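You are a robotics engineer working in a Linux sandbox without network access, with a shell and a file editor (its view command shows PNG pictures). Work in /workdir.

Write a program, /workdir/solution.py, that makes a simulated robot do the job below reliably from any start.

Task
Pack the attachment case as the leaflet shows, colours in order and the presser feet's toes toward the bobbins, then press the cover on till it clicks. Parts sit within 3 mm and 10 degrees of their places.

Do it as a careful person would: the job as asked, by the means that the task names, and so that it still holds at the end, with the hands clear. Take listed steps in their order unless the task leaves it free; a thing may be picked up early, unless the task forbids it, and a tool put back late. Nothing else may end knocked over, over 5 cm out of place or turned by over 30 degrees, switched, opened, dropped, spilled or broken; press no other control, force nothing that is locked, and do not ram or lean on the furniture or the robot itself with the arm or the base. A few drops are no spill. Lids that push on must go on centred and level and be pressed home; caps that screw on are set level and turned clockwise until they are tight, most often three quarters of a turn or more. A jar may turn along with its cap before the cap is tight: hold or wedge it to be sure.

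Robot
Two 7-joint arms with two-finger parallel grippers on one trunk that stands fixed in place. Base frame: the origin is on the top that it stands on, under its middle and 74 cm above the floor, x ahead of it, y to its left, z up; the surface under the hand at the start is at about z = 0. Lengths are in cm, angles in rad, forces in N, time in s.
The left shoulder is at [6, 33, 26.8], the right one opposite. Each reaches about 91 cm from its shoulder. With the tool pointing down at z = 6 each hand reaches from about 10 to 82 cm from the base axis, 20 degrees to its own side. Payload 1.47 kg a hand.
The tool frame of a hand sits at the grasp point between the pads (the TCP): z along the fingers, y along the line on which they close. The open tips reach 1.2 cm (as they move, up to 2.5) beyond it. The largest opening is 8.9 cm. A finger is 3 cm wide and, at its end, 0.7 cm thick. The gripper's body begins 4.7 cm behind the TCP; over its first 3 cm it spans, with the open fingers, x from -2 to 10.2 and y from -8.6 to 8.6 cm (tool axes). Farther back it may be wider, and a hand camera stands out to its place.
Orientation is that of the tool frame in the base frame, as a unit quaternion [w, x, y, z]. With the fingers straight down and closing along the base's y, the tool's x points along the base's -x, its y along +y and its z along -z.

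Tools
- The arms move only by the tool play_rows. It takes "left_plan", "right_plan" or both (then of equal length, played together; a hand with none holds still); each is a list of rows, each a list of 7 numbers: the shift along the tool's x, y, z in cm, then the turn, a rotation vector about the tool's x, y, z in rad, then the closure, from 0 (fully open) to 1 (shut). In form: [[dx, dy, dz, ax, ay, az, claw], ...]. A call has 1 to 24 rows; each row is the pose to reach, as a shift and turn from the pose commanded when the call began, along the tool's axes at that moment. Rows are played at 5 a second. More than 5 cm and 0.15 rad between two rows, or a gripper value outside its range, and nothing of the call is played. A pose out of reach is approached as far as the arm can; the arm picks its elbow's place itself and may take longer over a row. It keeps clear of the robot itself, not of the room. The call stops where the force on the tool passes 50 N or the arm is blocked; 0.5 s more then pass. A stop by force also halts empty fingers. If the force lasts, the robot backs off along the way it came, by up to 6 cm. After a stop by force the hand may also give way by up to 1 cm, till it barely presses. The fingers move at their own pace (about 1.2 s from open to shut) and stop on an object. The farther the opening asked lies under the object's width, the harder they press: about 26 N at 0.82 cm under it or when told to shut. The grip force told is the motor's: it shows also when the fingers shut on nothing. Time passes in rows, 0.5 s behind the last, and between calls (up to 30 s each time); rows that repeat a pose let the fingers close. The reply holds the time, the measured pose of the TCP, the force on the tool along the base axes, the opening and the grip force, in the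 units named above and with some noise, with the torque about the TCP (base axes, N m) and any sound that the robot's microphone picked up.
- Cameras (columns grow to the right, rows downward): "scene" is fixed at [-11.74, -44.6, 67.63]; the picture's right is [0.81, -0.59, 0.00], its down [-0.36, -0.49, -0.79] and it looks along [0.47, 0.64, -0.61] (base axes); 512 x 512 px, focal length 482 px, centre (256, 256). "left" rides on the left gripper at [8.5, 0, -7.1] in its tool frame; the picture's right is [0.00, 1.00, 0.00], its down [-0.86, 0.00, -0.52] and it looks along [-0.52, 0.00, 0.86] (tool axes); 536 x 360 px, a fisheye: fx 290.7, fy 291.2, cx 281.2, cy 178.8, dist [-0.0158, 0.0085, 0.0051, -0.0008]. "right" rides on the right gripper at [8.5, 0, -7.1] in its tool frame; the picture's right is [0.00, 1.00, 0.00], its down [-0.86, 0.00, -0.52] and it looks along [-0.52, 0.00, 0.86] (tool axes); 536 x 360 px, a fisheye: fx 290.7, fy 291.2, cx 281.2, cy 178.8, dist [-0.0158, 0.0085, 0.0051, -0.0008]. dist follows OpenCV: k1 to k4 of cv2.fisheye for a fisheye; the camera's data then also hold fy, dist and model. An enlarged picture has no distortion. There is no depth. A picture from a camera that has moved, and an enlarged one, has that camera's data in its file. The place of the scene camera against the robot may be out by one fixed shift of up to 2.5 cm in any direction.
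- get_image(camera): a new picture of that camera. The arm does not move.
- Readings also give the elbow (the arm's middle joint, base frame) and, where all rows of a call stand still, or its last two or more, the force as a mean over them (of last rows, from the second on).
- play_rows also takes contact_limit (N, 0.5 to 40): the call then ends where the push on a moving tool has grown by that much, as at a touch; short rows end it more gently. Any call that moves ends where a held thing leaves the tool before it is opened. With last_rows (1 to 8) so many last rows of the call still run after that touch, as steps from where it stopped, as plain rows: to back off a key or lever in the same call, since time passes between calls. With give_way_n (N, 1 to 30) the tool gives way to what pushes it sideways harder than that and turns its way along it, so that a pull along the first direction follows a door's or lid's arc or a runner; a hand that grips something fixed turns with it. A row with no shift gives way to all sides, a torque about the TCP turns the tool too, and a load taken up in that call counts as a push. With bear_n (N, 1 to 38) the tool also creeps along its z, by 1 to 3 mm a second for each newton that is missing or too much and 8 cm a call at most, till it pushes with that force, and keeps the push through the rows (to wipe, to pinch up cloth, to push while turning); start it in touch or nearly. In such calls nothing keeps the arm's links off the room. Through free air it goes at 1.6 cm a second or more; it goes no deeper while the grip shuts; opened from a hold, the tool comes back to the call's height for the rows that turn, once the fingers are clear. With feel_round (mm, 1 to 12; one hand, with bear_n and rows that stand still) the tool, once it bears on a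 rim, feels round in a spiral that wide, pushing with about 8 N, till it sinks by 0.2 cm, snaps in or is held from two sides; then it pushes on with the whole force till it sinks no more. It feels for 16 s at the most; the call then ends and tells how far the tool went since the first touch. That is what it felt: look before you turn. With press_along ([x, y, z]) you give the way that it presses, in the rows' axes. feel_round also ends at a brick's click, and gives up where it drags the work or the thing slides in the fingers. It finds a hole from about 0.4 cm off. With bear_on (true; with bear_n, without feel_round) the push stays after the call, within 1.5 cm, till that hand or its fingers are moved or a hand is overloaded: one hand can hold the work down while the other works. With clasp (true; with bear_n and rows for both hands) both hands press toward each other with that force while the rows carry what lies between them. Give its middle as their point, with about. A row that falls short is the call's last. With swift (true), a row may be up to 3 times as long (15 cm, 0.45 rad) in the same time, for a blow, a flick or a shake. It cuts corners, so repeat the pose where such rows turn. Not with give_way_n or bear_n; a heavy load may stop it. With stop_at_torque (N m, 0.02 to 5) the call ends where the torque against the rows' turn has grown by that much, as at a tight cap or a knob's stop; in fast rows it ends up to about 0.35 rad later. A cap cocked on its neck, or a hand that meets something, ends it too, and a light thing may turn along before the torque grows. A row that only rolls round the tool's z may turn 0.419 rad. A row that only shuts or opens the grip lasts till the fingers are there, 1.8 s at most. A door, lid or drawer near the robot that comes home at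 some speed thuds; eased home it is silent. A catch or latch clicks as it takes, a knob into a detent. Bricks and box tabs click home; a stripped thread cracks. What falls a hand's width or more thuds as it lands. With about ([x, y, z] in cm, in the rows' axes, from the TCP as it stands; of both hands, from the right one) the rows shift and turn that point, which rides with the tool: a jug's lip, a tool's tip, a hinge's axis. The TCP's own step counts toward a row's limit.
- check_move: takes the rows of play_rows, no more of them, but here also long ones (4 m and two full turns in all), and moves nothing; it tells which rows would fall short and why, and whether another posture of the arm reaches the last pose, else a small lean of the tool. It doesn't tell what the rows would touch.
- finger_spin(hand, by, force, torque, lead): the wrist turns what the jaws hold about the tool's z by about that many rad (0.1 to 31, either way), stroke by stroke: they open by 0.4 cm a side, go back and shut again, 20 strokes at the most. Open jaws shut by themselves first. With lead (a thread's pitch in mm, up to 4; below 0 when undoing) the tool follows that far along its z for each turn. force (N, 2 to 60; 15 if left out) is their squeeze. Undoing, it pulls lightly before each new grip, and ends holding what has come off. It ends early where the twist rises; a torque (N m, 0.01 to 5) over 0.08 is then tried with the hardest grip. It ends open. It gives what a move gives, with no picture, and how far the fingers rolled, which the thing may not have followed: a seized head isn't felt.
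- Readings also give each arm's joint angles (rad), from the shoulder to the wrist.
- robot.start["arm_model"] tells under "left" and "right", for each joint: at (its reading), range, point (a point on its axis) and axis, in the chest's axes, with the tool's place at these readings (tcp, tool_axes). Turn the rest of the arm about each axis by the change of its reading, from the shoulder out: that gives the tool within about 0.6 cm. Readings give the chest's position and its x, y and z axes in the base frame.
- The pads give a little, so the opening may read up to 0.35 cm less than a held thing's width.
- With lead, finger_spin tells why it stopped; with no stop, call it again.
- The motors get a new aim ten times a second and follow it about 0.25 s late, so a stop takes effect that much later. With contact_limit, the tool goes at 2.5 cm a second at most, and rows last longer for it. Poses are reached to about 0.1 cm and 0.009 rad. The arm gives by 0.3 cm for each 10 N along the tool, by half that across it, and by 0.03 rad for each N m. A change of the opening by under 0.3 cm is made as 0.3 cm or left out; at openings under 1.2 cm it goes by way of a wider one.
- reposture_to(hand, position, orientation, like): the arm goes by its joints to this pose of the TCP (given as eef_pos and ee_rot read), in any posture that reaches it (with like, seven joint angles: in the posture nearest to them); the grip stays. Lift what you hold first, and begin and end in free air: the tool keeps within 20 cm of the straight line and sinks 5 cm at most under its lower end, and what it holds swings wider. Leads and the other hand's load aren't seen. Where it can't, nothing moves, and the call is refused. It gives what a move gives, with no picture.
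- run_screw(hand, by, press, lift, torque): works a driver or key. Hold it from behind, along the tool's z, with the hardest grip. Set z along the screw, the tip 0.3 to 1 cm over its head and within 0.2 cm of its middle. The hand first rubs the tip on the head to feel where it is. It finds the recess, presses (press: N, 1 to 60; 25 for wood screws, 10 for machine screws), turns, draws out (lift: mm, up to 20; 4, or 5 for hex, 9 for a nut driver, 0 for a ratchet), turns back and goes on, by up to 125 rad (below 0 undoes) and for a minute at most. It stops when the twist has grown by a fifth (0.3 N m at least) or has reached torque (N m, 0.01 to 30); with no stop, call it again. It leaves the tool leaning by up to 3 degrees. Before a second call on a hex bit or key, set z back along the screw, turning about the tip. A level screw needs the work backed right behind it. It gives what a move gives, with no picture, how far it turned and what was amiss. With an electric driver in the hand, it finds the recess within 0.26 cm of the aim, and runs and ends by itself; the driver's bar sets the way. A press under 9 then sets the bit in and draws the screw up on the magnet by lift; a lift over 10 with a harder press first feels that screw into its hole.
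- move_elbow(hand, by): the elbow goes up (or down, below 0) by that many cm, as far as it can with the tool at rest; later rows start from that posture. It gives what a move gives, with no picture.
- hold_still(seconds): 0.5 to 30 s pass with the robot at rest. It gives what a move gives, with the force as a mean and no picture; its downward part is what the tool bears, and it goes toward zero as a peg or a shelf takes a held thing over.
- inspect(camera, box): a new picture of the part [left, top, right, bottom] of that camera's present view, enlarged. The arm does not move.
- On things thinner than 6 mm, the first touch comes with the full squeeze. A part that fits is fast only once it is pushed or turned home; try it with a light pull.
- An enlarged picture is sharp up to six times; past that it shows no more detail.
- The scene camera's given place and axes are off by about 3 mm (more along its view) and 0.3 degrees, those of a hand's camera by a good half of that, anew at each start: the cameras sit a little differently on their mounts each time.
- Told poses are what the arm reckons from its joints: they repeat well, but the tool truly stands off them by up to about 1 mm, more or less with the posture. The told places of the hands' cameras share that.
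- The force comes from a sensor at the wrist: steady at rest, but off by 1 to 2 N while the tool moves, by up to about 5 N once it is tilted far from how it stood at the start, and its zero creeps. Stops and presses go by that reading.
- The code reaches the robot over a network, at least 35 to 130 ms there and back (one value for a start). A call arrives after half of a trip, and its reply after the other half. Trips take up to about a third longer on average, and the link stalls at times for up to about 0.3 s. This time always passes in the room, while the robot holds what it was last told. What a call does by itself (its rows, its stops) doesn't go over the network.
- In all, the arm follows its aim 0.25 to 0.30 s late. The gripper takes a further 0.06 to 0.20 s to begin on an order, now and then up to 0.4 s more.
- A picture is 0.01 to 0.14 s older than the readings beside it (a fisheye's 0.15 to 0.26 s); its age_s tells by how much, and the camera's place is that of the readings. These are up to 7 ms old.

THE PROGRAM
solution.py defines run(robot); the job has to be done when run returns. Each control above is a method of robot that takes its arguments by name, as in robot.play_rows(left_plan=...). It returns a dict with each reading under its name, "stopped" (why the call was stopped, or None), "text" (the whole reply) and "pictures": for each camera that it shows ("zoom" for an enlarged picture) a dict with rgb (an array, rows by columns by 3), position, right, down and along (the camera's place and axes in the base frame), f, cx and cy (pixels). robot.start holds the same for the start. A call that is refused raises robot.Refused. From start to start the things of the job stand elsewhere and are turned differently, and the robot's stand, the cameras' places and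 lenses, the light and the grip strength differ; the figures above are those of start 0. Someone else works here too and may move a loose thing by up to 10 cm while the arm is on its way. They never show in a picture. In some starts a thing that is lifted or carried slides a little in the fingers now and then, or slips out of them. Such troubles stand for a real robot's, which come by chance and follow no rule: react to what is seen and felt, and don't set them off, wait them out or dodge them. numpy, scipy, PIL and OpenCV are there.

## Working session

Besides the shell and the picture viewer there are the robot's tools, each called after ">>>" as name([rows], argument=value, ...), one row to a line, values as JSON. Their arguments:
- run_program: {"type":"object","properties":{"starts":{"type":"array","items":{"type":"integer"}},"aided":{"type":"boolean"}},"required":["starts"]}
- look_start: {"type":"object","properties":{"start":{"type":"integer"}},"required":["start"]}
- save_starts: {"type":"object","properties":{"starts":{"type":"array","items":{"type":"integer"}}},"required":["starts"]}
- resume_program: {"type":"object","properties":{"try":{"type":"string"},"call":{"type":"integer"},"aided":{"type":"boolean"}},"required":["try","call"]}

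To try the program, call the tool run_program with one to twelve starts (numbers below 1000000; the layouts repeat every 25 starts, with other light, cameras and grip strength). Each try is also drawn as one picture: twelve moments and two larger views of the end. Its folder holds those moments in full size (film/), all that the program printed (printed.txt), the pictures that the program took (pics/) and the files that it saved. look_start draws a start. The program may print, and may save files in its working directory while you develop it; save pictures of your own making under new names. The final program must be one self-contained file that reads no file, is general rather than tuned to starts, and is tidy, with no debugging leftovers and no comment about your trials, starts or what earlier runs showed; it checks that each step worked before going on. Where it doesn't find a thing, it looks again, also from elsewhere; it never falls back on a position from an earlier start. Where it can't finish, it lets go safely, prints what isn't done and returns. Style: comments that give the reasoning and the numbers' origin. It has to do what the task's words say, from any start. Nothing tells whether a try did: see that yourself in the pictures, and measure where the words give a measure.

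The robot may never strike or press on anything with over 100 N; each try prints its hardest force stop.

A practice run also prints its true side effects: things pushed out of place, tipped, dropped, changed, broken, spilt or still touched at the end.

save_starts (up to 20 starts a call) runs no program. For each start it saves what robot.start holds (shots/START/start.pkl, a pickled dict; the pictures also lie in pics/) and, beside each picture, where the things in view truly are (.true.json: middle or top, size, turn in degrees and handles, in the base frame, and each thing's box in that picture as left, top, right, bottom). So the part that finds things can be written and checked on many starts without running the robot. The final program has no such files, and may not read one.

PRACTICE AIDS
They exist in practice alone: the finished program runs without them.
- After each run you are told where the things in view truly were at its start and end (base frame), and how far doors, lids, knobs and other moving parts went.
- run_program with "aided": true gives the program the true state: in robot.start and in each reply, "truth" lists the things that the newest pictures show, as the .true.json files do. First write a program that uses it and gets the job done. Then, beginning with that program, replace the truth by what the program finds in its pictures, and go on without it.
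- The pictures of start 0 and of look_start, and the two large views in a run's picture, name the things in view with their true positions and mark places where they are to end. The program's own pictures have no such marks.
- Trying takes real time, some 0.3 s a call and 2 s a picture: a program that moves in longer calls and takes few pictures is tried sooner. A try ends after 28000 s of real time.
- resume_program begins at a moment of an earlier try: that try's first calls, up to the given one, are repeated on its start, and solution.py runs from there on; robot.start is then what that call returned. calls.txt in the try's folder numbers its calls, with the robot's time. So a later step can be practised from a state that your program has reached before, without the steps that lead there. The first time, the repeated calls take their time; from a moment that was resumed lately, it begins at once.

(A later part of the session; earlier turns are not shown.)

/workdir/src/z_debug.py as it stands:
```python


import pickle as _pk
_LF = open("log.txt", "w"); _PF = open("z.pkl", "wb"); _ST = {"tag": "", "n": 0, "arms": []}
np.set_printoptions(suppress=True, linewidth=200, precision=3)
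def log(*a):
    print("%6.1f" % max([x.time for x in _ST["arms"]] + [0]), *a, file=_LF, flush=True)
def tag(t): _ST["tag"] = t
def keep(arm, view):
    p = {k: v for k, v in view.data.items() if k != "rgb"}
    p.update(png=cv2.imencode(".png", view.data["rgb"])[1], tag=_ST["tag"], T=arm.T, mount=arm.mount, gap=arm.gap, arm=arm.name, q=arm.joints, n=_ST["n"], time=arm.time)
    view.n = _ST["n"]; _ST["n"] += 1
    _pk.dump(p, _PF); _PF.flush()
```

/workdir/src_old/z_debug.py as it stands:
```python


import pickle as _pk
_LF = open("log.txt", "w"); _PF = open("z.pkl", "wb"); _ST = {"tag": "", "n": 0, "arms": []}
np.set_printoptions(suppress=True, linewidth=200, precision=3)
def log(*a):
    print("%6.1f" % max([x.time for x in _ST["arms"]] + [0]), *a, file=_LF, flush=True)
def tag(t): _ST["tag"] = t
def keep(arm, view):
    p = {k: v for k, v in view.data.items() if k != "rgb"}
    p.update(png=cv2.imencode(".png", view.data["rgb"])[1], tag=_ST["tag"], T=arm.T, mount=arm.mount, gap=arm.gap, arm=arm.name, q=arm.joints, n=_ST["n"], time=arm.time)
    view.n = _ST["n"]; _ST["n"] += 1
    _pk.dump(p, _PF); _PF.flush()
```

```bash
cd /workdir && ls && wc -l src/*.py && cat build.py && (timeout 500 python sim.py 0 0 12 14 | tail -20)
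```

```text
build.py
dev.py
ed.py
ex
kin_test.py
lib.py
m_case.py
m_case2.py
m_parts.py
m_parts2.py
maps.py
meas.py
meas2.py
mont.py
pics
rep.py
runs
shots
sim.py
solution.py
src
src_old
start0
t_blob.py
t_cal.py
t_cal2.py
t_case.py
t_case2.py
t_case3.py
t_cls.py
t_fall.py
t_fing.py
t_grip.py
t_hand.py
t_held.py
t_heldstat.py
t_leaf.py
t_leaf2.py
t_links.py
t_margins.py
t_odd.py
t_off.py
t_seat.py
t_shift.py
t_short.py
t_study.py
t_thru.py
t_tumble.py
t_wall.py
tmp.py
v
   269 src/a_geom.py
   166 src/b_view.py
   222 src/c_things.py
   245 src/d_arm.py
   294 src/e_room.py
   303 src/f_find.py
   385 src/g_scout.py
   265 src/h_plan.py
   310 src/i_job.py
    13 src/z_debug.py
  2472 total
import glob,sys
mode=sys.argv[1] if len(sys.argv)>1 else 'debug'
files=sorted(glob.glob('/workdir/src/[a-y]_*.py'))
if mode=='final':
    out=''.join(l for f in files for l in open(f) if not l.rstrip().endswith('# DBG'))
else:
    out=''.join(open(f).read() for f in files+['/workdir/src/z_debug.py']+sys.argv[2:])
compile(out,'solution.py','exec')
open('/workdir/solution.py','w').write(out);print(mode,out.count('\n'),'lines')
12 0  ok t 311 cpu 10 steps 16 max 3 drops 0 puts 1 failopt 0 parks 4 j3 0.8 top 7.1 mis 0 
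14 0  ok t 320 cpu 11 steps 16 max 2 drops 0 puts 1 failopt 0 parks 5 j3 0.7 top 7.3 mis 0 
```

```bash
cd /workdir && cat src/a_geom.py src/b_view.py
```

```text
from collections import namedtuple
from functools import cached_property, lru_cache
from itertools import islice, product

import cv2
import numpy as np
from scipy.ndimage import gaussian_filter1d, maximum_filter1d
from scipy.optimize import least_squares
from scipy.spatial import ConvexHull
from scipy.spatial.transform import Rotation

PI = np.pi
EX, EY, EZ = np.eye(3)


# ----------------------------------------------------------------------------
# Poses: 4 x 4 matrices, lengths in cm
# ----------------------------------------------------------------------------

def pose(position=(0, 0, 0), turn=(0, 0, 0)):
    """A pose from a position and a rotation vector."""
    T = np.eye(4)
    T[:3, :3] = cv2.Rodrigues(np.asarray(turn, float))[0]
    T[:3, 3] = position
    return T


def upright(x, y, z, yaw=0.0):
    return pose((x, y, z), (0, 0, yaw))


def inverse(T):
    inv = np.eye(4)
    inv[:3, :3] = T[:3, :3].T
    inv[:3, 3] = -T[:3, :3].T @ T[:3, 3]
    return inv


def apply(T, points):
    return np.asarray(points, float) @ T[:3, :3].T + T[:3, 3]


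def turn_of(T):
    return Rotation.from_matrix(T[:3, :3]).as_rotvec()


def yaw_of(T):
    return np.arctan2(T[1, 0] - T[0, 1], T[0, 0] + T[1, 1])


def lean_of(T):
    return np.arccos(np.clip(T[2, 2], -1, 1))


def shifted(T, by):
    """The same pose moved along the base axes."""
    return pose(by) @ T


def turned(T, point, turn):
    """The same pose turned about a point, by a rotation vector in the base axes."""
    return pose(point, turn) @ pose(-point) @ T


def between(a, b, cm, rad=0.13):
    """Even steps from pose a (left out) to pose b; play_rows takes 0.15 rad a row at most."""
    shift, turn = b[:3, 3] - a[:3, 3], turn_of(inverse(a) @ b)
    n = int(max(norm(shift) / cm, norm(turn) / rad)) + 1
    return [shifted(a @ pose(turn=turn * k / n), shift * k / n) for k in range(1, n + 1)]


def wrap(angle):
    return (angle + PI) % (2 * PI) - PI


def norm(v):
    return np.linalg.norm(v, axis=-1)


def unit(v):
    return v / (norm(v)[..., None] + 1e-12)


def first(pair):
    """The key by which (score, thing) and (cost, thing) pairs are sorted."""
    return pair[0]


# ----------------------------------------------------------------------------
# Shapes: sampled edges for the camera, simple solids for hiding and clearance
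# ----------------------------------------------------------------------------

# Weights of an edge as an outline and as a crease. A rounded crease is only a soft
# band with a wandering highlight; an inner corner can never be an outline.
SHARP, SOFT, OUTLINE, INNER = (1, 1), (1, 0.15), (1, 0), (0, 1)


class Shape:
    """A thing's edges and solids in its own frame (origin under its middle).

    Each edge sample holds its point, its direction, the normals of the two
    faces that meet there, the radius it is rounded with, and two weights:
    for when it shows as an outline (one face in view) and as a crease (both).
    """

    def __init__(self, step):
        self.step = step
        self.edges = np.zeros((0, 15))
        self.solids = []

    def _add(self, point, along, face_a, face_b, radius, shows):
        n = len(point)
        columns = [np.broadcast_to(v, (n, 3)) for v in (point, along, face_a, face_b)]
        self.edges = np.vstack([self.edges, np.hstack(columns + [np.tile([radius, *shows], (n, 1))])])

    def line(self, a, b, face_a, face_b, radius=0.0, shows=SOFT):
        a, b = np.array(a, float), np.array(b, float)
        length = norm(b - a)
        # The ends are left out: corners are blunt and confuse the edge search.
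        trim = min(radius + 0.4 * self.step, length / 2) / length
        t = np.linspace(trim, 1 - trim, max(2, round(length / self.step)))
        axis = a + t[:, None] * (b - a) - radius * (np.array(face_a) + face_b)
        self._add(axis, (b - a) / length, face_a, face_b, radius, shows)

    def rim(self, x, y, w, l, z, face, radius=0.0, hole=False, shows=SOFT):
        """The four level edges of a rectangle whose level face looks along face."""
        for out, side, a, b in ((EX, EY, w, l), (EY, EX, l, w)):
            for sign in (-1, 1):
                middle = np.array([x, y, z]) + sign * out * a / 2
                wall = -sign * out if hole else sign * out
                self.line(middle - side * b / 2, middle + side * b / 2, wall, face, radius, shows)

    def posts(self, x, y, w, l, z0, z1, radius=0.0):
        for i in (-1, 1):
            for j in (-1, 1):
                corner = (x + i * w / 2, y + j * l / 2)
                self.line((*corner, z0), (*corner, z1), i * EX, j * EY, radius)

    def block(self, x, y, w, l, z0, z1, radius=0.0):
        """A box; one that starts above z = 0 stands on another and has no lower rim."""
        self.rim(x, y, w, l, z1, EZ, radius)
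        if z0 == 0:
            self.rim(x, y, w, l, z0, -EZ, radius)
        self.posts(x, y, w, l, z0, z1, radius)
        self.box(x, y, w, l, z0, z1)

    def ring(self, x, y, r, z, face_a, face_b, shows=SHARP):
        """A level circle; its faces are given as (outward, upward)."""
        n = max(10, round(2 * PI * r / self.step))
        angle = np.arange(n) * 2 * PI / n
        out = np.stack([np.cos(angle), np.sin(angle), 0 * angle], 1)
        faces = [unit(out * f[0] + EZ * f[1]) for f in (face_a, face_b)]
        self._add(out * r + (x, y, z), np.cross(EZ, out), *faces, 0.0, shows)

    def cone(self, x, y, r0, r1, z0, z1):
        self.solids.append(("cone", x, y, r0, r1, z0, z1))

    def box(self, x, y, w, l, z0, z1):
        self.solids.append(("box", x, y, w / 2, l / 2, z0, z1))

    def lathe(self, *profile):
        """A turned body from (radius, height, weights of that ring), bottom to top."""
        pairs = list(zip(profile, profile[1:]))
        faces = [(0, -1)] + [(b[1] - a[1], a[0] - b[0]) for a, b in pairs] + [(0, 1)]
        for i, (r, z, shows) in enumerate(profile):
            self.ring(0, 0, r, z, faces[i], faces[i + 1], shows)
        for a, b in pairs:
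            self.cone(0, 0, a[0], b[0], a[1], b[1])

    def include(self, other, x, y, z, weight=1.0, above=0.0):
        """Takes in another shape's solids, and those of its edges that are above a height."""
        edges = (other.edges + np.r_[x, y, z, np.zeros(12)]) * np.r_[np.ones(13), weight, weight]
        self.edges = np.vstack([self.edges, edges[edges[:, 2] > above]])
        self.solids += [(kind, x0 + x, y0 + y, a, b, z0 + z, z1 + z) for kind, x0, y0, a, b, z0, z1 in other.solids]

    def corners(self):
        """For each solid, points whose convex hull it is."""
        square = np.array([(-1, -1), (-1, 1), (1, 1), (1, -1)])
        circle = np.array([(np.cos(a), np.sin(a)) for a in np.arange(16) * PI / 8])
        for kind, x, y, a, b, z0, z1 in self.solids:
            ends = (square * (a, b),) * 2 if kind == "box" else (circle * a, circle * b)
            yield np.vstack([np.c_[end + (x, y), np.full(len(end), z)] for end, z in zip(ends, (z0, z1))])

    @cached_property
    def hull(self):
        return np.vstack(list(self.corners()))

    @cached_property
    def bounds(self):
        return self.hull.min(0), self.hull.max(0)

    def lowest(self, T):
        return apply(T, self.hull)[:, 2].min()

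    def skin(self, step):
        """Points about step apart on the solids' surfaces."""
        points = []
        for kind, x, y, a, b, z0, z1 in self.solids:
            spread = [np.linspace(-1, 1, int(size / step) + 2) for size in (2 * a, 2 * b, z1 - z0)]
            if kind == "box":
                grid = np.stack(np.meshgrid(*spread), -1).reshape(-1, 3)
                grid = grid[abs(grid).max(1) > 0.999] * (a, b, 1)
            else:
                angle, t = (v.ravel() for v in np.meshgrid(np.arange(0, 2 * PI, step / max(a, b)), spread[2]))
                r = a + (b - a) * (t + 1) / 2
                grid = np.c_[r * np.cos(angle), r * np.sin(angle), t]
            points.append(grid * (1, 1, (z1 - z0) / 2) + (x, y, (z0 + z1) / 2))
        return np.vstack(points)

    def distance(self, points):
        """Distance of points from the solids, below 0 inside."""
        best = np.full(points.shape[:-1], np.inf)
        for kind, x, y, a, b, z0, z1 in self.solids:
            dx, dy, z = points[..., 0] - x, points[..., 1] - y, points[..., 2]
            gaps = [abs(z - (z0 + z1) / 2) - (z1 - z0) / 2]
            if kind == "box":
                gaps += [abs(dx) - a, abs(dy) - b]
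            else:
                gaps.append(np.hypot(dx, dy) - a - (b - a) * np.clip((z - z0) / (z1 - z0), 0, 1))
            outside = np.sqrt(sum(np.maximum(g, 0) ** 2 for g in gaps))
            best = np.minimum(best, outside + np.minimum(np.maximum.reduce(gaps), 0))
        return best

    def outline(self, eye):
        """Points, directions and weights of all edges as seen from eye; hidden ones weigh 0."""
        point, along, face_a, face_b = (self.edges[:, i:i + 3] for i in (0, 3, 6, 9))
        radius, as_outline, as_crease = self.edges[:, 12:].T
        sight = unit(eye - point)
        front_a, front_b = (face_a * sight).sum(1) > 0, (face_b * sight).sum(1) > 0
        crease = front_a & front_b
        # A rounded outline lies where the sight grazes it.
        graze = unit(np.cross(along, sight))
        graze *= np.sign((graze * (face_a + face_b)).sum(1))[:, None]
        point = point + radius[:, None] * np.where(crease[:, None], unit(face_a + face_b), graze)
        weight = crease * as_crease + (front_a ^ front_b) * as_outline
        # The solids have sharp corners, so sight lines start from just outside them.
        start = point + 0.6 * radius[:, None] * (face_a + face_b)
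        for flank, way, shows in self._flanks(eye):
            point, start, along = np.vstack([point, flank]), np.vstack([start, flank]), np.vstack([along, way])
            weight = np.append(weight, np.full(len(flank), shows))
        return point, along, weight * ~self.blocks(start, eye, 0.012)

    def _flanks(self, eye):
        """The two straight outlines of each cone: where the sight is tangent to it."""
        for kind, x, y, r0, r1, z0, z1 in self.solids:
            if kind == "cone":
                t = np.linspace(0.1, 0.9, max(2, round((z1 - z0) / self.step)))[:, None]
                cosine = (r0 + (r1 - r0) * (eye[2] - z0) / (z1 - z0)) / (np.hypot(eye[0] - x, eye[1] - y) + 1e-9)
                for side in (-1, 1):
                    angle = np.arctan2(eye[1] - y, eye[0] - x) + side * np.arccos(np.clip(cosine, -1, 1))
                    out = np.array([np.cos(angle), np.sin(angle), 0])
                    a, b = out * r0 + (x, y, z0), out * r1 + (x, y, z1)
                    yield a + t * (b - a), np.tile(unit(b - a), (len(t), 1)), float(abs(cosine) < 0.9)

    def blocks(self, points, eye, depth):
        """Whether the sight from each point to the eye runs deeper than depth through a solid."""
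        ray = eye - points + 1e-9
        hit = np.zeros(len(points), bool)
        for kind, x, y, a, b, z0, z1 in self.solids:
            half = np.array([*((a, b) if kind == "box" else [max(a, b)] * 2), (z1 - z0) / 2]) - depth
            ends = (np.array([-half, half])[:, None] + (x, y, (z0 + z1) / 2) - points) / ray
            enter, leave = np.maximum(ends.min(0).max(1), 0), np.minimum(ends.max(0).min(1), 1)
            through = enter < leave
            if kind == "cone":
                p = points[:, None] + ray[:, None] * np.linspace(enter, leave, 9).T[..., None]
                radius = a + (b - a) * (p[..., 2] - z0) / (z1 - z0)
                through &= (np.hypot(p[..., 0] - x, p[..., 1] - y) < radius - depth).any(1)
            hit |= through
        return hit


# ----------------------------------------------------------------------------
# Pictures, and fitting a shape's edges to them
# ----------------------------------------------------------------------------

FEW_EDGES = 30  # fewer samples than this, half a bobbin's rim, can fit by chance and count for less


class View:
    """A picture, its camera's pose, and the (shape, pose) pairs known to stand in the way."""

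    def __init__(self, picture, camera, screens=()):
        self.data = picture
        self.image = picture["rgb"].astype(np.float32)
        self.smooth = cv2.GaussianBlur(self.image, (0, 0), 1.0)
        self.camera = camera
        self.screens = list(screens)
        self._lines = {}

    @property
    def eye(self):
        return self.camera[:3, 3]

    def pixels(self, points):
        """Array coordinates (column, row) of points; the told centre counts from a pixel's corner."""
        c = (np.asarray(points, float) - self.eye) @ self.camera[:3, :3]
        if self.data.get("model") == "fisheye":
            r = np.hypot(c[..., 0], c[..., 1]) + 1e-9
            angle = np.minimum(np.arctan2(r, c[..., 2]), 1.5)
            scale = angle * np.polyval([*self.data["dist"][::-1], 1], angle ** 2) / r
        else:
            scale = 1 / np.maximum(c[..., 2], 1e-3)
        focal = (self.data["f"], self.data.get("fy", self.data["f"]))
        return c[..., :2] * scale[..., None] * focal + (self.data["cx"] - 0.5, self.data["cy"] - 0.5)

    def inside(self, uv, border=0):
        rows, columns = self.image.shape[:2]
        return ((uv >= border) & (uv <= (columns - 1 - border, rows - 1 - border))).all(-1)

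    def sample(self, uv):
        uv = uv.astype(np.float32)
        return cv2.remap(self.image, uv[..., 0], uv[..., 1], cv2.INTER_LINEAR,
                         borderMode=cv2.BORDER_REPLICATE)

    def scale_at(self, point):
        """Pixels per cm at a point."""
        return self.data["f"] / norm(point - self.eye)

    def sees(self, points):
        """Which points are in the picture and, with 0.3 mm to spare, behind none of the screens."""
        seen = self.inside(self.pixels(points), 4)
        for shape, T in self.screens:
            back = inverse(T)
            seen &= ~shape.blocks(apply(back, points), apply(back, self.eye), -0.03)
        return seen

    def edges_of(self, shape, T):
        """A posed shape's visible edges: points, pixels, normals in the picture, weights."""
        point, along, weight = shape.outline(apply(inverse(T), self.eye))
        point, along, weight = apply(T, point[weight > 0]), along[weight > 0] @ T[:3, :3].T, weight[weight > 0]
        seen = self.sees(point)
        point, along, uv = point[seen], along[seen], self.pixels(point[seen])
        run = self.pixels(point + 0.01 * along) - uv
        # An edge that is seen end-on is short in the picture, and counts as little.
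        length = np.minimum(norm(run) / (0.01 * self.scale_at(point)), 1)
        return point, uv, unit(run)[:, ::-1] * (1, -1), weight[seen] * length

    def nearest_edges(self, uv, normal, reach):
        """Offset (px) along each normal to the likeliest edge, and its strength from 0 to 1."""
        t = np.arange(-int(2.5 * reach + 4), int(2.5 * reach + 4) + 1)
        lines = uv[:, None] + normal[:, None] * t[:, None]
        along = (normal[:, ::-1] * (-1, 1))[:, None]
        # Three parallel lines, 2 px apart, average the grain out.
        profile = sum(self.sample(lines + k * along) for k in (-2, 0, 2)) / 3
        slope = norm(gaussian_filter1d(profile, 1.0, axis=1, order=1))
        peak = (slope[:, 1:-1] >= slope[:, :-2]) & (slope[:, 1:-1] > slope[:, 2:])
        merit = peak * (edge_strength(slope) * slope ** 0.3)[:, 1:-1] * np.exp(-t[1:-1] ** 2 / (2 * reach ** 2))
        row, i = np.arange(len(uv)), merit.argmax(1) + 1
        left, top, right = slope[row, i - 1], slope[row, i], slope[row, i + 1]
        offset = t[i] + np.clip(0.5 * (left - right) / np.minimum(left - 2 * top + right, -1e-6), -1, 1)
        return offset, edge_strength(top) * (merit.max(1) > 0)

    def line_field(self, blur):
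        """Per pixel, the nearby edges' strength times exp(2i * their normal's angle).

        Doubling the angle makes light-to-dark equal dark-to-light (bare metal shows
        both), and lets clutter of all directions cancel.
        """
        blur = round(max(blur, 1.0), 1)
        if blur not in self._lines:
            gx, gy = (cv2.Sobel(self.smooth, cv2.CV_32F, i, 1 - i, scale=1 / 8) for i in (1, 0))
            doubled = ((gx + 1j * gy) ** 2).sum(2)
            slope = np.sqrt(abs(doubled))
            crest = slope / (cv2.dilate(slope, np.ones((3, 3))) + 1e-6)
            field = doubled / (abs(doubled) + 1e-6) * edge_strength(slope) * crest ** 4
            real, imag = (cv2.GaussianBlur(part.astype(np.float32), (0, 0), blur) for part in (field.real, field.imag))
            self._lines[blur] = (real + 1j * imag) * blur
        return self._lines[blur]


def edge_strength(slope):
    """Grain makes slopes of about 1 grey level a pixel, true edges 4 and more."""
    return slope ** 2 / (slope ** 2 + 3.0 ** 2)


def support(shape, T, view):
    """The share of a posed shape's visible edges that the picture bears out."""
    point, uv, normal, weight = view.edges_of(shape, T)
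    if not len(point):
        return 0.0
    # The shapes are true to about 0.15 mm, the edge finder to a pixel.
    slack = np.hypot(1.0, 0.015 * view.scale_at(T[:3, 3]))
    offset, strength = view.nearest_edges(uv, normal, slack)
    return (weight * strength * np.exp(-(offset / slack) ** 2 / 2)).sum() / max(weight.sum(), FEW_EDGES)


def fit(shape, start, views, spread, reach, frame=None):
    """The pose near start at which the shape's edges lie on those of the pictures.

    spread: how far (cm, rad) it may be off along and about the axes of frame.
    reach: how far (cm) edges are sought at first; this narrows to a pixel or two.
    """
    frame = start if frame is None else frame
    local, axes = inverse(frame) @ start, frame[:3, :3].T
    x, stiffness = np.zeros(6), 1 / np.array(spread, float) ** 2
    for wideness in [*np.linspace(1, 0, 7), 0]:
        T, A, b = frame @ pose(x[:3], x[3:]) @ local, np.diag(stiffness), -stiffness * x
        for view in views:
            point, uv, normal, weight = view.edges_of(shape, T)
            if len(point) < 6:
                continue
            scale = view.scale_at(T[:3, 3])
            last = np.hypot(1.0, 0.012 * scale)
            pixels = last * max(reach * scale / last, 1) ** wideness
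            offset, strength = view.nearest_edges(uv, normal, pixels)
            # Neighbouring samples err together, so each counts as no better than the reach.
            weight = weight * strength / (1 + (offset / (0.6 * pixels)) ** 2) / pixels ** 2
            moves = [*axes, *(np.cross(axis, point - apply(frame, x[:3])) for axis in axes)]
            J = np.stack([((view.pixels(point + 1e-4 * m) - uv) * normal).sum(1) / 1e-4 for m in moves], 1)
            A, b = A + J.T @ (weight[:, None] * J), b + J.T @ (weight * offset)
        x += np.linalg.solve(A, b)
    return frame @ pose(x[:3], x[3:]) @ local


def scan(shape, poses, view, span, step, directions=(EX, EY)):
    """Each pose slid by up to span along the directions to where it suits the picture best.

    Returns (score, pose) pairs, the best first. Over such short slides the
    outline keeps its look, so it is only shifted in the picture.
    """
    field = view.line_field(0.7 * step * view.scale_at(poses[0][:3, 3]))
    steps = np.arange(-round(span / step), round(span / step) + 1) * step
    slides = np.stack(np.meshgrid(*[steps] * len(directions)), -1).reshape(-1, len(directions)) @ directions
    found = []
    for T in poses:
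        point, uv, normal, weight = view.edges_of(shape, T)
        if len(point) < 6:
            found.append((0.0, T))
            continue
        middle = point.mean(0)
        at = np.rint(uv + (view.pixels(middle + slides) - view.pixels(middle))[:, None]).astype(int)
        lines = field[np.clip(at[..., 1], 0, field.shape[0] - 1), np.clip(at[..., 0], 0, field.shape[1] - 1)]
        score = (lines @ (weight * (normal[:, 0] - 1j * normal[:, 1]) ** 2)).real / max(weight.sum(), FEW_EDGES)
        found.append((score.max(), shifted(T, slides[score.argmax()])))
    return sorted(found, key=first, reverse=True)
```

```bash
cd /workdir && cat src/c_things.py src/d_arm.py
```

```text
# ----------------------------------------------------------------------------
# The things of the job. All sizes are measured from enlarged hand-camera views.
# ----------------------------------------------------------------------------

FOAM_TOP, POCKET_FLOOR, PEG_TOP, BASE_TOP = 1.57, 1.22, 2.5, 1.0
POCKET_PLAY = 0.06  # between a part and each wall of its pocket


def bobbin_shape():
    shape = Shape(0.1)
    shape.lathe((1.043, 0, SHARP), (1.043, 0.9, SHARP))
    for z, face in ((0, -1), (0.9, 1)):
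        shape.ring(0, 0, 0.31, z, (-1, 0), (0, face))
    return shape


def foot_shape(width, length):
    """A sole with a needle slot in its toe (toward -y) and a forked shank near its heel."""
    shape = Shape(0.1)
    y, slot, fork = length / 2 - 0.85, 0.105, 0.175
    shape.block(0, 0, width, length, 0, 0.4, 0.09)
    shape.rim(0, y, 0.8, 1.0, 2.4, EZ, 0.055)
    shape.posts(0, y, 0.8, 1.0, 0.4, 2.4, 0.055)
    shape.box(0, y, 0.8, 1.0, 0.4, 1.5)
    shape.rim(0, y, 0.8, 2 * fork, 1.5, EZ, shows=SHARP)
    for side in (-1, 1):
        shape.box(0, y + side * (0.5 + fork) / 2, 0.8, 0.5 - fork, 1.5, 2.4)
        shape.line((-0.4, y + side * fork, 2.4), (0.4, y + side * fork, 2.4), -side * EY, EZ, shows=SHARP)
        for other in (-1, 1):
            prong = (0.4 * other, y + side * fork)
            shape.line((*prong, 1.5), (*prong, 2.4), -side * EY, other * EX, shows=SHARP)
            z = 0.2 + 0.2 * other
            shape.line((side * slot, -length / 2, z), (side * slot, -0.21, z), -side * EX, other * EZ, shows=SHARP)
    return shape


def bobbin_case_shape():
    shape = Shape(0.1)
    shape.lathe((1.15, 0.1, SHARP), (1.15, 1.06, OUTLINE), (0.95, 1.36, SHARP))
    shape.block(0, 0, 1.8, 0.5, 1.36, 1.48, 0.04)
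    return shape


def pack_shape():
    shape = Shape(0.12)
    shape.block(0, 0, 4.8, 2.2, 0, 1.5, 0.07)
    return shape


def oil_shape():
    shape = Shape(0.12)
    shape.lathe((1.3, 0.1, SHARP), (1.3, 2.4, SHARP), (0.65, 3.0, INNER), (0.65, 3.6, OUTLINE), (0.2, 4.2, SHARP))
    return shape


def guide_shape():
    shape = Shape(0.1)
    shape.block(0, 0, 1.9, 3.4, 0, 0.57, 0.09)
    shape.block(0, 0, 1.2, 2.6, 0.57, 1.6, 0.11)
    shape.rim(0, 0, 1.2, 2.6, 0.57, EZ, shows=INNER)
    return shape


def handle_shape():
    """The cover's handle, in the cover's frame."""
    shape = Shape(0.15)
    shape.block(0, 0, 6.9, 1.58, 5.2, 7.0, 0.29)
    shape.rim(0, 0, 6.9, 1.58, 5.22, -EZ, 0.29)
    return shape


def cover_shape():
    """Of the clear shell only the top's rim shows well, and it hides nothing."""
    shape = Shape(0.5)
    shape.rim(0, 0, 20.16, 13.85, 5.2, EZ, shows=SHARP)
    shape.include(handle_shape(), 0, 0, 0)
    return shape


def leaflet_shape():
    """An A3 card that leans back by 27 degrees, from the middle of its foot; its prop ends 19.3 cm behind."""
    shape = Shape(1.0)
    top, front = np.array([0, 13.5, 26.5]), unit(np.array([0, -26.5, 13.5]))
    for end, out in ((0 * top, -unit(top)), (top, unit(top))):
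        shape.line(end - 21 * EX, end + 21 * EX, front, out, shows=SHARP)
    for side in (-1, 1):
        shape.line(side * 21 * EX, top + side * 21 * EX, front, side * EX, shows=SHARP)
    return shape


def leaflet_body():
    """The leaflet as a stair of boxes, 0.3 cm too large for the error of its pose."""
    shape = Shape(1.0)
    for z in np.arange(0, 27, 1.5):
        front = z * 13.5 / 26.5 - 0.3
        shape.box(0, (front + 19.6) / 2, 42.6, 19.6 - front, z, z + 1.5)
    return shape


def case_shape(parts, contents):
    """The case with the edges of those seats that are still empty and, if asked for, of the parts in the others."""
    shape = Shape(0.5)
    shape.block(0, 0, 21, 14.6, 0, BASE_TOP, 0.12)
    shape.rim(0, 0, 19.6, 13.2, FOAM_TOP, EZ, shows=OUTLINE)
    shape.step = 0.25
    for part in parts:
        x, y, z = part.seat[:3, 3]
        half = np.array(part.shape.solids[0][3:5]) + POCKET_PLAY
        if part.packed:
            if contents:
                # Their edges are sampled three times as densely as the case's.
                shape.include(part.shape, x, y, z, 0.3, FOAM_TOP - 0.01)
        elif part.on_peg:
            shape.ring(x, y, 0.157, PEG_TOP, (1, 1), (0, 1))
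        else:
            # A pale floor shows against the dark foam: up to the near rim, and to the foot of the far wall.
            for z, shows in ((FOAM_TOP, OUTLINE), (POCKET_FLOOR, INNER)):
                if part.round:
                    shape.ring(x, y, half[0], z, (-1, 0), (0, 1), shows)
                else:
                    shape.rim(x, y, *2 * half, z, EZ, hole=True, shows=shows)
    return shape


class Part:
    """A thing of the job, and what is known of where it is: its pose T, or None.

    seat: its place in the case's frame (x to the robot's right, y away from it).
    alike: the turn about z after which it looks the same; 0 for any.
    holds: (direction in which the jaws may close, width there); 'None' is any direction.
    pinch: the point between the fingertips, in its own frame.
    hue: of its colour, in degrees; None for bare metal and black.
    shown: how far toward the camera it is held from the fingers' middle, lest they hide it.
    """

    def __init__(self, name, shape, seat, alike, holds, pinch, hue=None, shown=0.0):
        self.name, self.shape, self.body, self.seat = name, shape, shape, pose(seat)
        self.alike, self.holds, self.pinch, self.hue, self.shown = alike, holds, np.array(pinch, float), hue, shown
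        self.round = any(direction is None for direction, _ in holds)
        self.on_peg = seat[2] == FOAM_TOP  # bobbins: they have no upside
        self.lettered = name.endswith("pack")
        self.T, self.merit, self.packed = None, 0.0, False
        self.last_seen, self.steps, self.failed, self.stops = None, 0, [], []

    @property
    def middle(self):
        return np.mean(self.body.bounds, 0)

    @property
    def place(self):
        return apply(self.T, self.middle)

    @property
    def standing(self):
        return lean_of(self.T) < 0.06

    def lose(self):
        if self.merit == 1:
            self.last_seen = self.place
        self.T, self.merit, self.packed = None, 0.0, False

    def aligned(self, T, like):
        """Of the poses that look the same as T, the one whose yaw is nearest to that of like."""
        turn = yaw_of(inverse(T) @ like)
        return T @ pose(turn=(self.alike * round(turn / self.alike) if self.alike else turn) * EZ)


def job_parts():
    """The parts in the leaflet's order, with the seats that it shows for them."""
    parts = []
    for i, (colour, hue) in enumerate((("red", 0), ("yellow", 50), ("green", 140), ("blue", 220))):
        parts.append(Part(colour + " bobbin", bobbin_shape(), (-7.5 + 3.6 * i, -4.5, FOAM_TOP), 0,
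                          [(None, 2.1)], (0, 0, 0.2), hue))
    for name, x, size, hue in (("zip", -7.7, (1.1, 3.6), None), ("gliding", -4.1, (1.6, 3.0), None),
                               ("hemming", -0.5, (2.2, 2.5), 42)):
        parts.append(Part(name + " foot", foot_shape(*size), (x, -0.2, POCKET_FLOOR), 2 * PI,
                          [(PI / 2, 1.0), (0, 0.8)], (0, size[1] / 2 - 0.85, 0.9), hue, 0.8))
    for y in (-4.3, -0.3):
        parts.append(Part("bobbin case", bobbin_case_shape(), (7.4, y, POCKET_FLOOR), PI,
                          [(None, 2.3)], (0, 0, 0.5)))
    for colour, x, hue in (("orange", -6.4, 25), ("purple", -0.2, 290)):
        parts.append(Part(colour + " needle pack", pack_shape(), (x, 4.4, POCKET_FLOOR), PI,
                          [(PI / 2, 2.2), (0, 4.8)], (0, 0, 0.55), hue))
    parts.append(Part("oil bottle", oil_shape(), (7.0, 4.0, POCKET_FLOOR), 0, [(None, 2.6)], (0, 0, 0.7), 50))
    parts.append(Part("seam guide", guide_shape(), (3.4, -0.2, POCKET_FLOOR), PI,
                      [(0, 1.2), (PI / 2, 2.6)], (0, 0, 0.75), None, 0.7))
    return parts


def job_cover():
    cover = Part("cover", cover_shape(), (0, 0, BASE_TOP), PI, [(PI / 2, 1.6), (0, 6.9)], (0, 0, 5.4), 220)
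    cover.body = Shape(1)
    cover.body.box(0, 0, 20.4, 14, 0, 5.2)
    cover.body.box(0, 0, 6.9, 1.6, 5.2, 7.0)
    return cover


def job_case(parts):
    case = Part("case", Shape(1), (0, 0, 0), 2 * PI, [], (0, 0, 0))
    case.body.box(0, 0, 21, 14.6, 0, BASE_TOP)
    case.body.box(0, 0, 19.6, 13.2, 0, FOAM_TOP)
    for part in parts:
        if part.on_peg:
            case.body.cone(*part.seat[:2, 3], 0.27, 0.27, FOAM_TOP, PEG_TOP)
    return case


def tip_reach(gap):
    """How far the fingertips reach beyond the TCP: they swing on 5.5 cm links, 1.24 when open."""
    return 1.24 + np.sqrt(5.5 ** 2 - (gap / 2 - 0.9) ** 2) - 4.204


def gripper_shape(gap):
    """Fingertips, fingers, knuckles, body and camera in the tool frame."""
    shape, tip = Shape(1), tip_reach(gap)
    for side in (-1, 1):
        for width, thick, z0, z1 in ((3, 0.75, tip - 1.25, tip), (3, 1.4, tip - 4, tip - 1.25), (3.4, 4.2, -4.7, tip - 4)):
            shape.box(0, side * (gap + thick) / 2, width, thick, z0, z1)
    shape.box(0, 0, 7, 10.4, -12, -4.7)
    return shape


# ----------------------------------------------------------------------------
# An arm with its hand and camera
# ----------------------------------------------------------------------------

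OPEN = 8.9
# The hand camera in the tool frame, as described: it looks 31 degrees in toward the fingers.
MOUNT = pose((8.5, 0, -7.1), (0, -0.5428, 0)) @ pose(turn=(0, 0, PI / 2))
# Kept from the joints' stops (rad): at one the robot would swing its elbow out, except at the elbow's own.
OFF_STOPS = np.array([0.12, 0.12, 0.12, 0.06, 0.12, 0.12, 0.12])
# How far (cm) the elbow may sink under its highest place before a move, and before a long move
# halts to raise it. Sideways that is a swing of about 3 and 8 cm.
SLIGHT, WANDERED = 0.2, 1.3


class Mishap(Exception):
    """A step did not work out; the job looks again and goes on from what it then sees."""


def hand_pose(position, yaw, tilt=0.0):
    """Fingers down, the camera looking toward yaw; a tilt of 0.54 turns its view straight down."""
    return upright(*position, yaw) @ pose(turn=(0, PI + tilt, 0))


def heading(T):
    """The yaw of hand_pose: the line on which the jaws close stays about level."""
    return np.arctan2(-T[0, 1], T[1, 1])


def backed(T, cm):
    return T @ pose((0, 0, -cm))


class Arm:
    def __init__(self, robot, name):
        self.robot, self.name = robot, name
        model, chest = robot.start["arm_model"][name], np.array(robot.start["chest position"])
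        self.pivots, self.axes = np.array(model["point"]) + chest, np.array(model["axis"])
        self.zero, self.limits = np.array(model["at"]), np.array(model["range"]).T
        # With the third joint past a quarter turn, the elbow would fold over to its other side.
        self.limits[:, 2] = -1.7, 1.7
        self.home = pose(model["tcp"] + chest)
        self.home[:3, :3] = Rotation.from_matrix(np.transpose(model["tool_axes"])).as_matrix()
        self.shoulder = self.pivots[0]
        self.side = np.sign(self.shoulder[1])
        self.mount, self.calibrated, self.parked = MOUNT, False, False
        self.asked, self.heard, self.aim = OPEN, "", self.home
        self.read(robot.start)

    def ask(self, control, **arguments):
        try:
            return getattr(self.robot, control)(**arguments)
        except self.robot.Refused as refusal:
            raise Mishap(f"{control} was refused: {refusal}") from refusal

    def read(self, reply):
        w, x, y, z = reply[self.name + "_ee_rot"]
        self.T = pose(reply[self.name + "_eef_pos"], Rotation.from_quat([x, y, z, w]).as_rotvec())
        self.joints = np.array(reply[self.name + "_joint angles"])
        self.gap = reply[self.name + "_finger_gap"]
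        self.force = np.array(reply[self.name + "_contact_force"])
        self.stopped = reply["stopped"]
        self.heard += str(reply.get("heard") or "")
        # Rows count from the commanded pose, which is not told. Each move ends some 0.3 mm off it,
        # anew each time, so a reading corrects the reckoning only in part unless the move was cut short.
        # Under a load the arm has given way, and the reading tells nothing of it.
        off = inverse(self.aim) @ self.T
        if not self.stopped and norm(off[:3, 3]) < 0.2 and norm(turn_of(off)) < 0.02:
            self.aim = self.aim @ pose(0.3 * off[:3, 3], 0.3 * turn_of(off))
        elif self.stopped or norm(self.force) < 8:
            self.aim = self.T
        self.time = reply["time"]  # DBG
        if (self.stopped and "as was asked" not in self.stopped) or reply.get("heard"): log(self.name, "STOP", self.stopped, "HEARD", reply.get("heard"), "at", self.T[:3, 3].round(2), "gap", self.gap, "F", self.force)  # DBG

    def chain(self, joints):
        """The tool's pose and the joints' pivots and axes at these joint angles."""
        R, shift = np.eye(3), np.zeros(3)
        pivots, axes = np.empty((7, 3)), np.empty((7, 3))
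        for i, angle in enumerate(joints - self.zero):
            pivots[i], axes[i] = R @ self.pivots[i] + shift, R @ self.axes[i]
            R = R @ cv2.Rodrigues(self.axes[i] * angle)[0]
            shift = pivots[i] - R @ self.pivots[i]
        T = pose(shift)
        T[:3, :3] = R
        return T @ self.home, pivots, axes

    def solve(self, joints, goal, rounds=5, free=1):
        """The joint angles at a nearby goal, or None. Like the robot, it moves the (free) joints least."""
        # A joint that starts close to its stop may stay that close.
        low = np.minimum(self.limits[0] + OFF_STOPS, joints - 0.02)
        high = np.maximum(self.limits[1] - OFF_STOPS, joints + 0.02)
        for _ in range(rounds):
            T, pivots, axes = self.chain(joints)
            # 30 cm, about a link's length, weigh as much as one rad.
            error = np.r_[(goal - T)[:3, 3] / 30, cv2.Rodrigues(goal[:3, :3] @ T[:3, :3].T)[0].ravel()]
            if norm(error) < 0.003:
                return joints if ((low < joints) & (joints < high)).all() else None
            J = np.vstack([np.cross(axes, T[:3, 3] - pivots).T / 30, axes.T]) * free
            step = J.T @ np.linalg.solve(J @ J.T + 1e-4 * np.eye(6), error)
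            joints = joints + step / max(abs(step).max() / 0.3, 1)
        return None

    def posture(self, T):
        """The joint angles at T with the elbow at its highest, where the third joint is at 0; or None."""
        guess = np.array([-self.side * self.bearing(T), 0, 0, 2.0, 0, 1.0, self.side * self.twist(T)])
        return self.solve(np.clip(guess, -2.9, 2.9), T, 20, np.arange(7) != 2)

    def sag(self, joints):
        """How far the elbow is under the top of its circle round the line from shoulder to wrist."""
        _, pivots, _ = self.chain(joints)
        line, upper = unit(pivots[5] - pivots[1]), pivots[3] - pivots[1]
        spoke = upper - line * (line @ upper)
        return norm(spoke) * norm(line[:2]) - spoke[2]

    def raise_elbow(self):
        """Left to itself the elbow wanders aside. At its highest it is in line with the hand, away from walls."""
        top = self.posture(self.aim)
        if top is None or self.sag(self.joints) < SLIGHT:
            return
        x, y, z, w = Rotation.from_matrix(self.aim[:3, :3]).as_quat().tolist()
        place = dict(hand=self.name, position=self.aim[:3, 3].tolist(), orientation=[w, x, y, z])
        before = self.joints  # DBG
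        try:
            # The joints go straight to the new posture; in steps of 0.35 rad the tool strays by under 5 mm.
            for like in np.linspace(self.joints, top, int(abs(self.joints[2]) / 0.35) + 2)[1:]:
                self.read(self.ask("reposture_to", like=like.tolist(), **place))
        except Mishap:
            log("REFUSED reposture", self.aim[:3, 3])  # DBG
            self.read(self.ask("move_elbow", hand=self.name, by=20))
        log("elbow", self.name, "%.2f %.2f" % (self.sag(before), self.sag(self.joints)), before[:3], self.joints[:3], (self.T - self.aim)[:3, 3])  # DBG

    def links(self, joints):
        """Middles of balls, 6 cm in radius, that take in the arm from shoulder to flange.

        Measured in pictures from the other hand: along their axes the second joint's housing stands
        out by 11.7 cm toward the other arm, the fourth's and the sixth's by 12 and 8.5 cm away from it.
        """
        T, pivots, axes = self.chain(joints)
        shoulder, elbow, wrist, flange = pivots[[1, 3, 4, 6]]
        second, fourth, sixth = self.side * axes[1::2]
        up, out = unit(pivots[2] - shoulder), axes[4] * np.sign(axes[4] @ (wrist - elbow))
        ends = [(shoulder, shoulder + 25 * up), (shoulder - 7.5 * second, shoulder - 7.5 * second + 13 * up),
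                (elbow - fourth, elbow + 7.5 * fourth), (elbow + 7.5 * fourth, wrist - 25 * out + 3 * fourth),
                (wrist - 26 * out, wrist), (wrist - 12 * out + 2 * sixth, wrist + 4 * sixth),
                (flange - 10 * T[:3, 2], flange)]
        return np.vstack([np.linspace(a, b, n) for (a, b), n in zip(ends, (5, 3, 2, 3, 6, 3, 3))])

    def bearing(self, T):
        return np.arctan2(T[1, 3] - self.shoulder[1], T[0, 3] - self.shoulder[0])

    def twist(self, T):
        """About the last joint's angle: 0 with the camera on the far side, at its stop near pi."""
        return wrap(heading(T) - self.bearing(T) - PI)

    def over(self, point, twist, tilt):
        return hand_pose(point, self.bearing(pose(point)) + PI + twist, tilt)

    def aimed(self, point, twist, tilt, distance):
        """A pose from which the camera has a point in the middle of its picture."""
        T = self.over(point, twist, tilt)
        return shifted(T, point - apply(T @ MOUNT, distance * EZ))

    def rows(self, poses):
        closure = float(np.clip(1 - self.asked / OPEN, 0, 1))
        rows, last = [], np.zeros(3)
        for T in poses:
            step = inverse(self.aim) @ T
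            turn = turn_of(step)
            # Past half a circle the vector would flip, and the robot would turn the other way round.
            last = min(turn, turn - 2 * PI * unit(turn), key=lambda v: norm(v - last))
            rows.append([*map(float, (*step[:3, 3], *last)), closure])
        return {self.name + "_plan": rows}

    def play(self, poses, **options):
        """Runs through the poses, a row each; returns why it was stopped, or None."""
        # 20 rows a call keep a call's turn under half a circle.
        for start in range(0, len(poses), 20):
            rows = between(self.aim, poses[start], 4.9, 0.148)
            if len(rows) > 2:
                raise Mishap("the arm fell short of its way")
            rows += poses[start + 1:start + 20]
            reply = self.ask("play_rows", **self.rows(rows), **options)
            self.aim = rows[-1]
            self.read(reply)
            if self.stopped:
                return self.stopped
        return None

    def follow(self, poses):
        """A move through free air; a row at rest at its end lets the arm settle."""
        if self.play(poses + poses[-1:]):
            raise Mishap("the move was stopped: " + self.stopped)
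        if norm((self.T - poses[-1])[:3, 3]) > 0.6:
            raise Mishap("the arm fell short of its goal")

    def sweep(self, poses):
        """A long move, in legs after each of which the elbow is raised."""
        while poses:
            joints, rows = self.joints, 0
            while rows < len(poses) and (rows < 4 or joints is None or self.sag(joints) < WANDERED):
                joints, rows = joints if joints is None else self.solve(joints, poses[rows]), rows + 1
            self.follow(poses[:rows])
            poses = poses[rows:]
            if poses:
                self.raise_elbow()

    def go(self, goal, cm=1.5):
        self.follow(between(self.aim, goal, cm))

    def feel(self, goal, cm, newtons):
        """Goes toward goal in rows of so many cm; returns whether a push of so many newtons stopped it."""
        return bool(self.play(between(self.aim, goal, cm) + [goal], contact_limit=newtons))

    def set_gap(self, gap):
        self.asked = min(gap, OPEN)
        self.play([self.aim] * 3)

    def would_follow(self, *legs):
        """Asks the robot, which knows its reach and its own body best; it takes 24 rows."""
        picks = [leg[i] for leg in legs for i in np.unique(np.linspace(0, len(leg) - 1, 11).astype(int))]
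        try:
            reply = self.ask("check_move", **self.rows(picks))
        except Mishap:
            return False
        if "every row is in reach" not in reply["text"]: log("check", reply["text"][:300])  # DBG
        return "fall short" not in reply["text"]

    def view(self, picture):
        # The told camera pose is off by more than the tool's pose with the mount behind it.
        view = View(picture, self.T @ self.mount, [(gripper_shape(self.gap), self.T)])
        keep(self, view)  # DBG
        return view

    def look(self):
        return self.view(self.ask("get_image", camera=self.name)["pictures"][self.name])

    def zoom(self, point, radius):
        """An enlarged picture of a ball round a point, as far as the camera has it in view."""
        whole = View(self.robot.start["pictures"][self.name], self.T @ self.mount)
        middle, half = whole.pixels(point), radius * whole.scale_at(point)
        size = np.array(whole.image.shape[1::-1]) - 1
        middle = np.clip(middle, 4, size - 4)
        box = np.r_[np.maximum(middle - half, 0), np.minimum(middle + half, size)]
        return self.view(self.ask("inspect", camera=self.name, box=[int(v) for v in box])["pictures"]["zoom"])
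```

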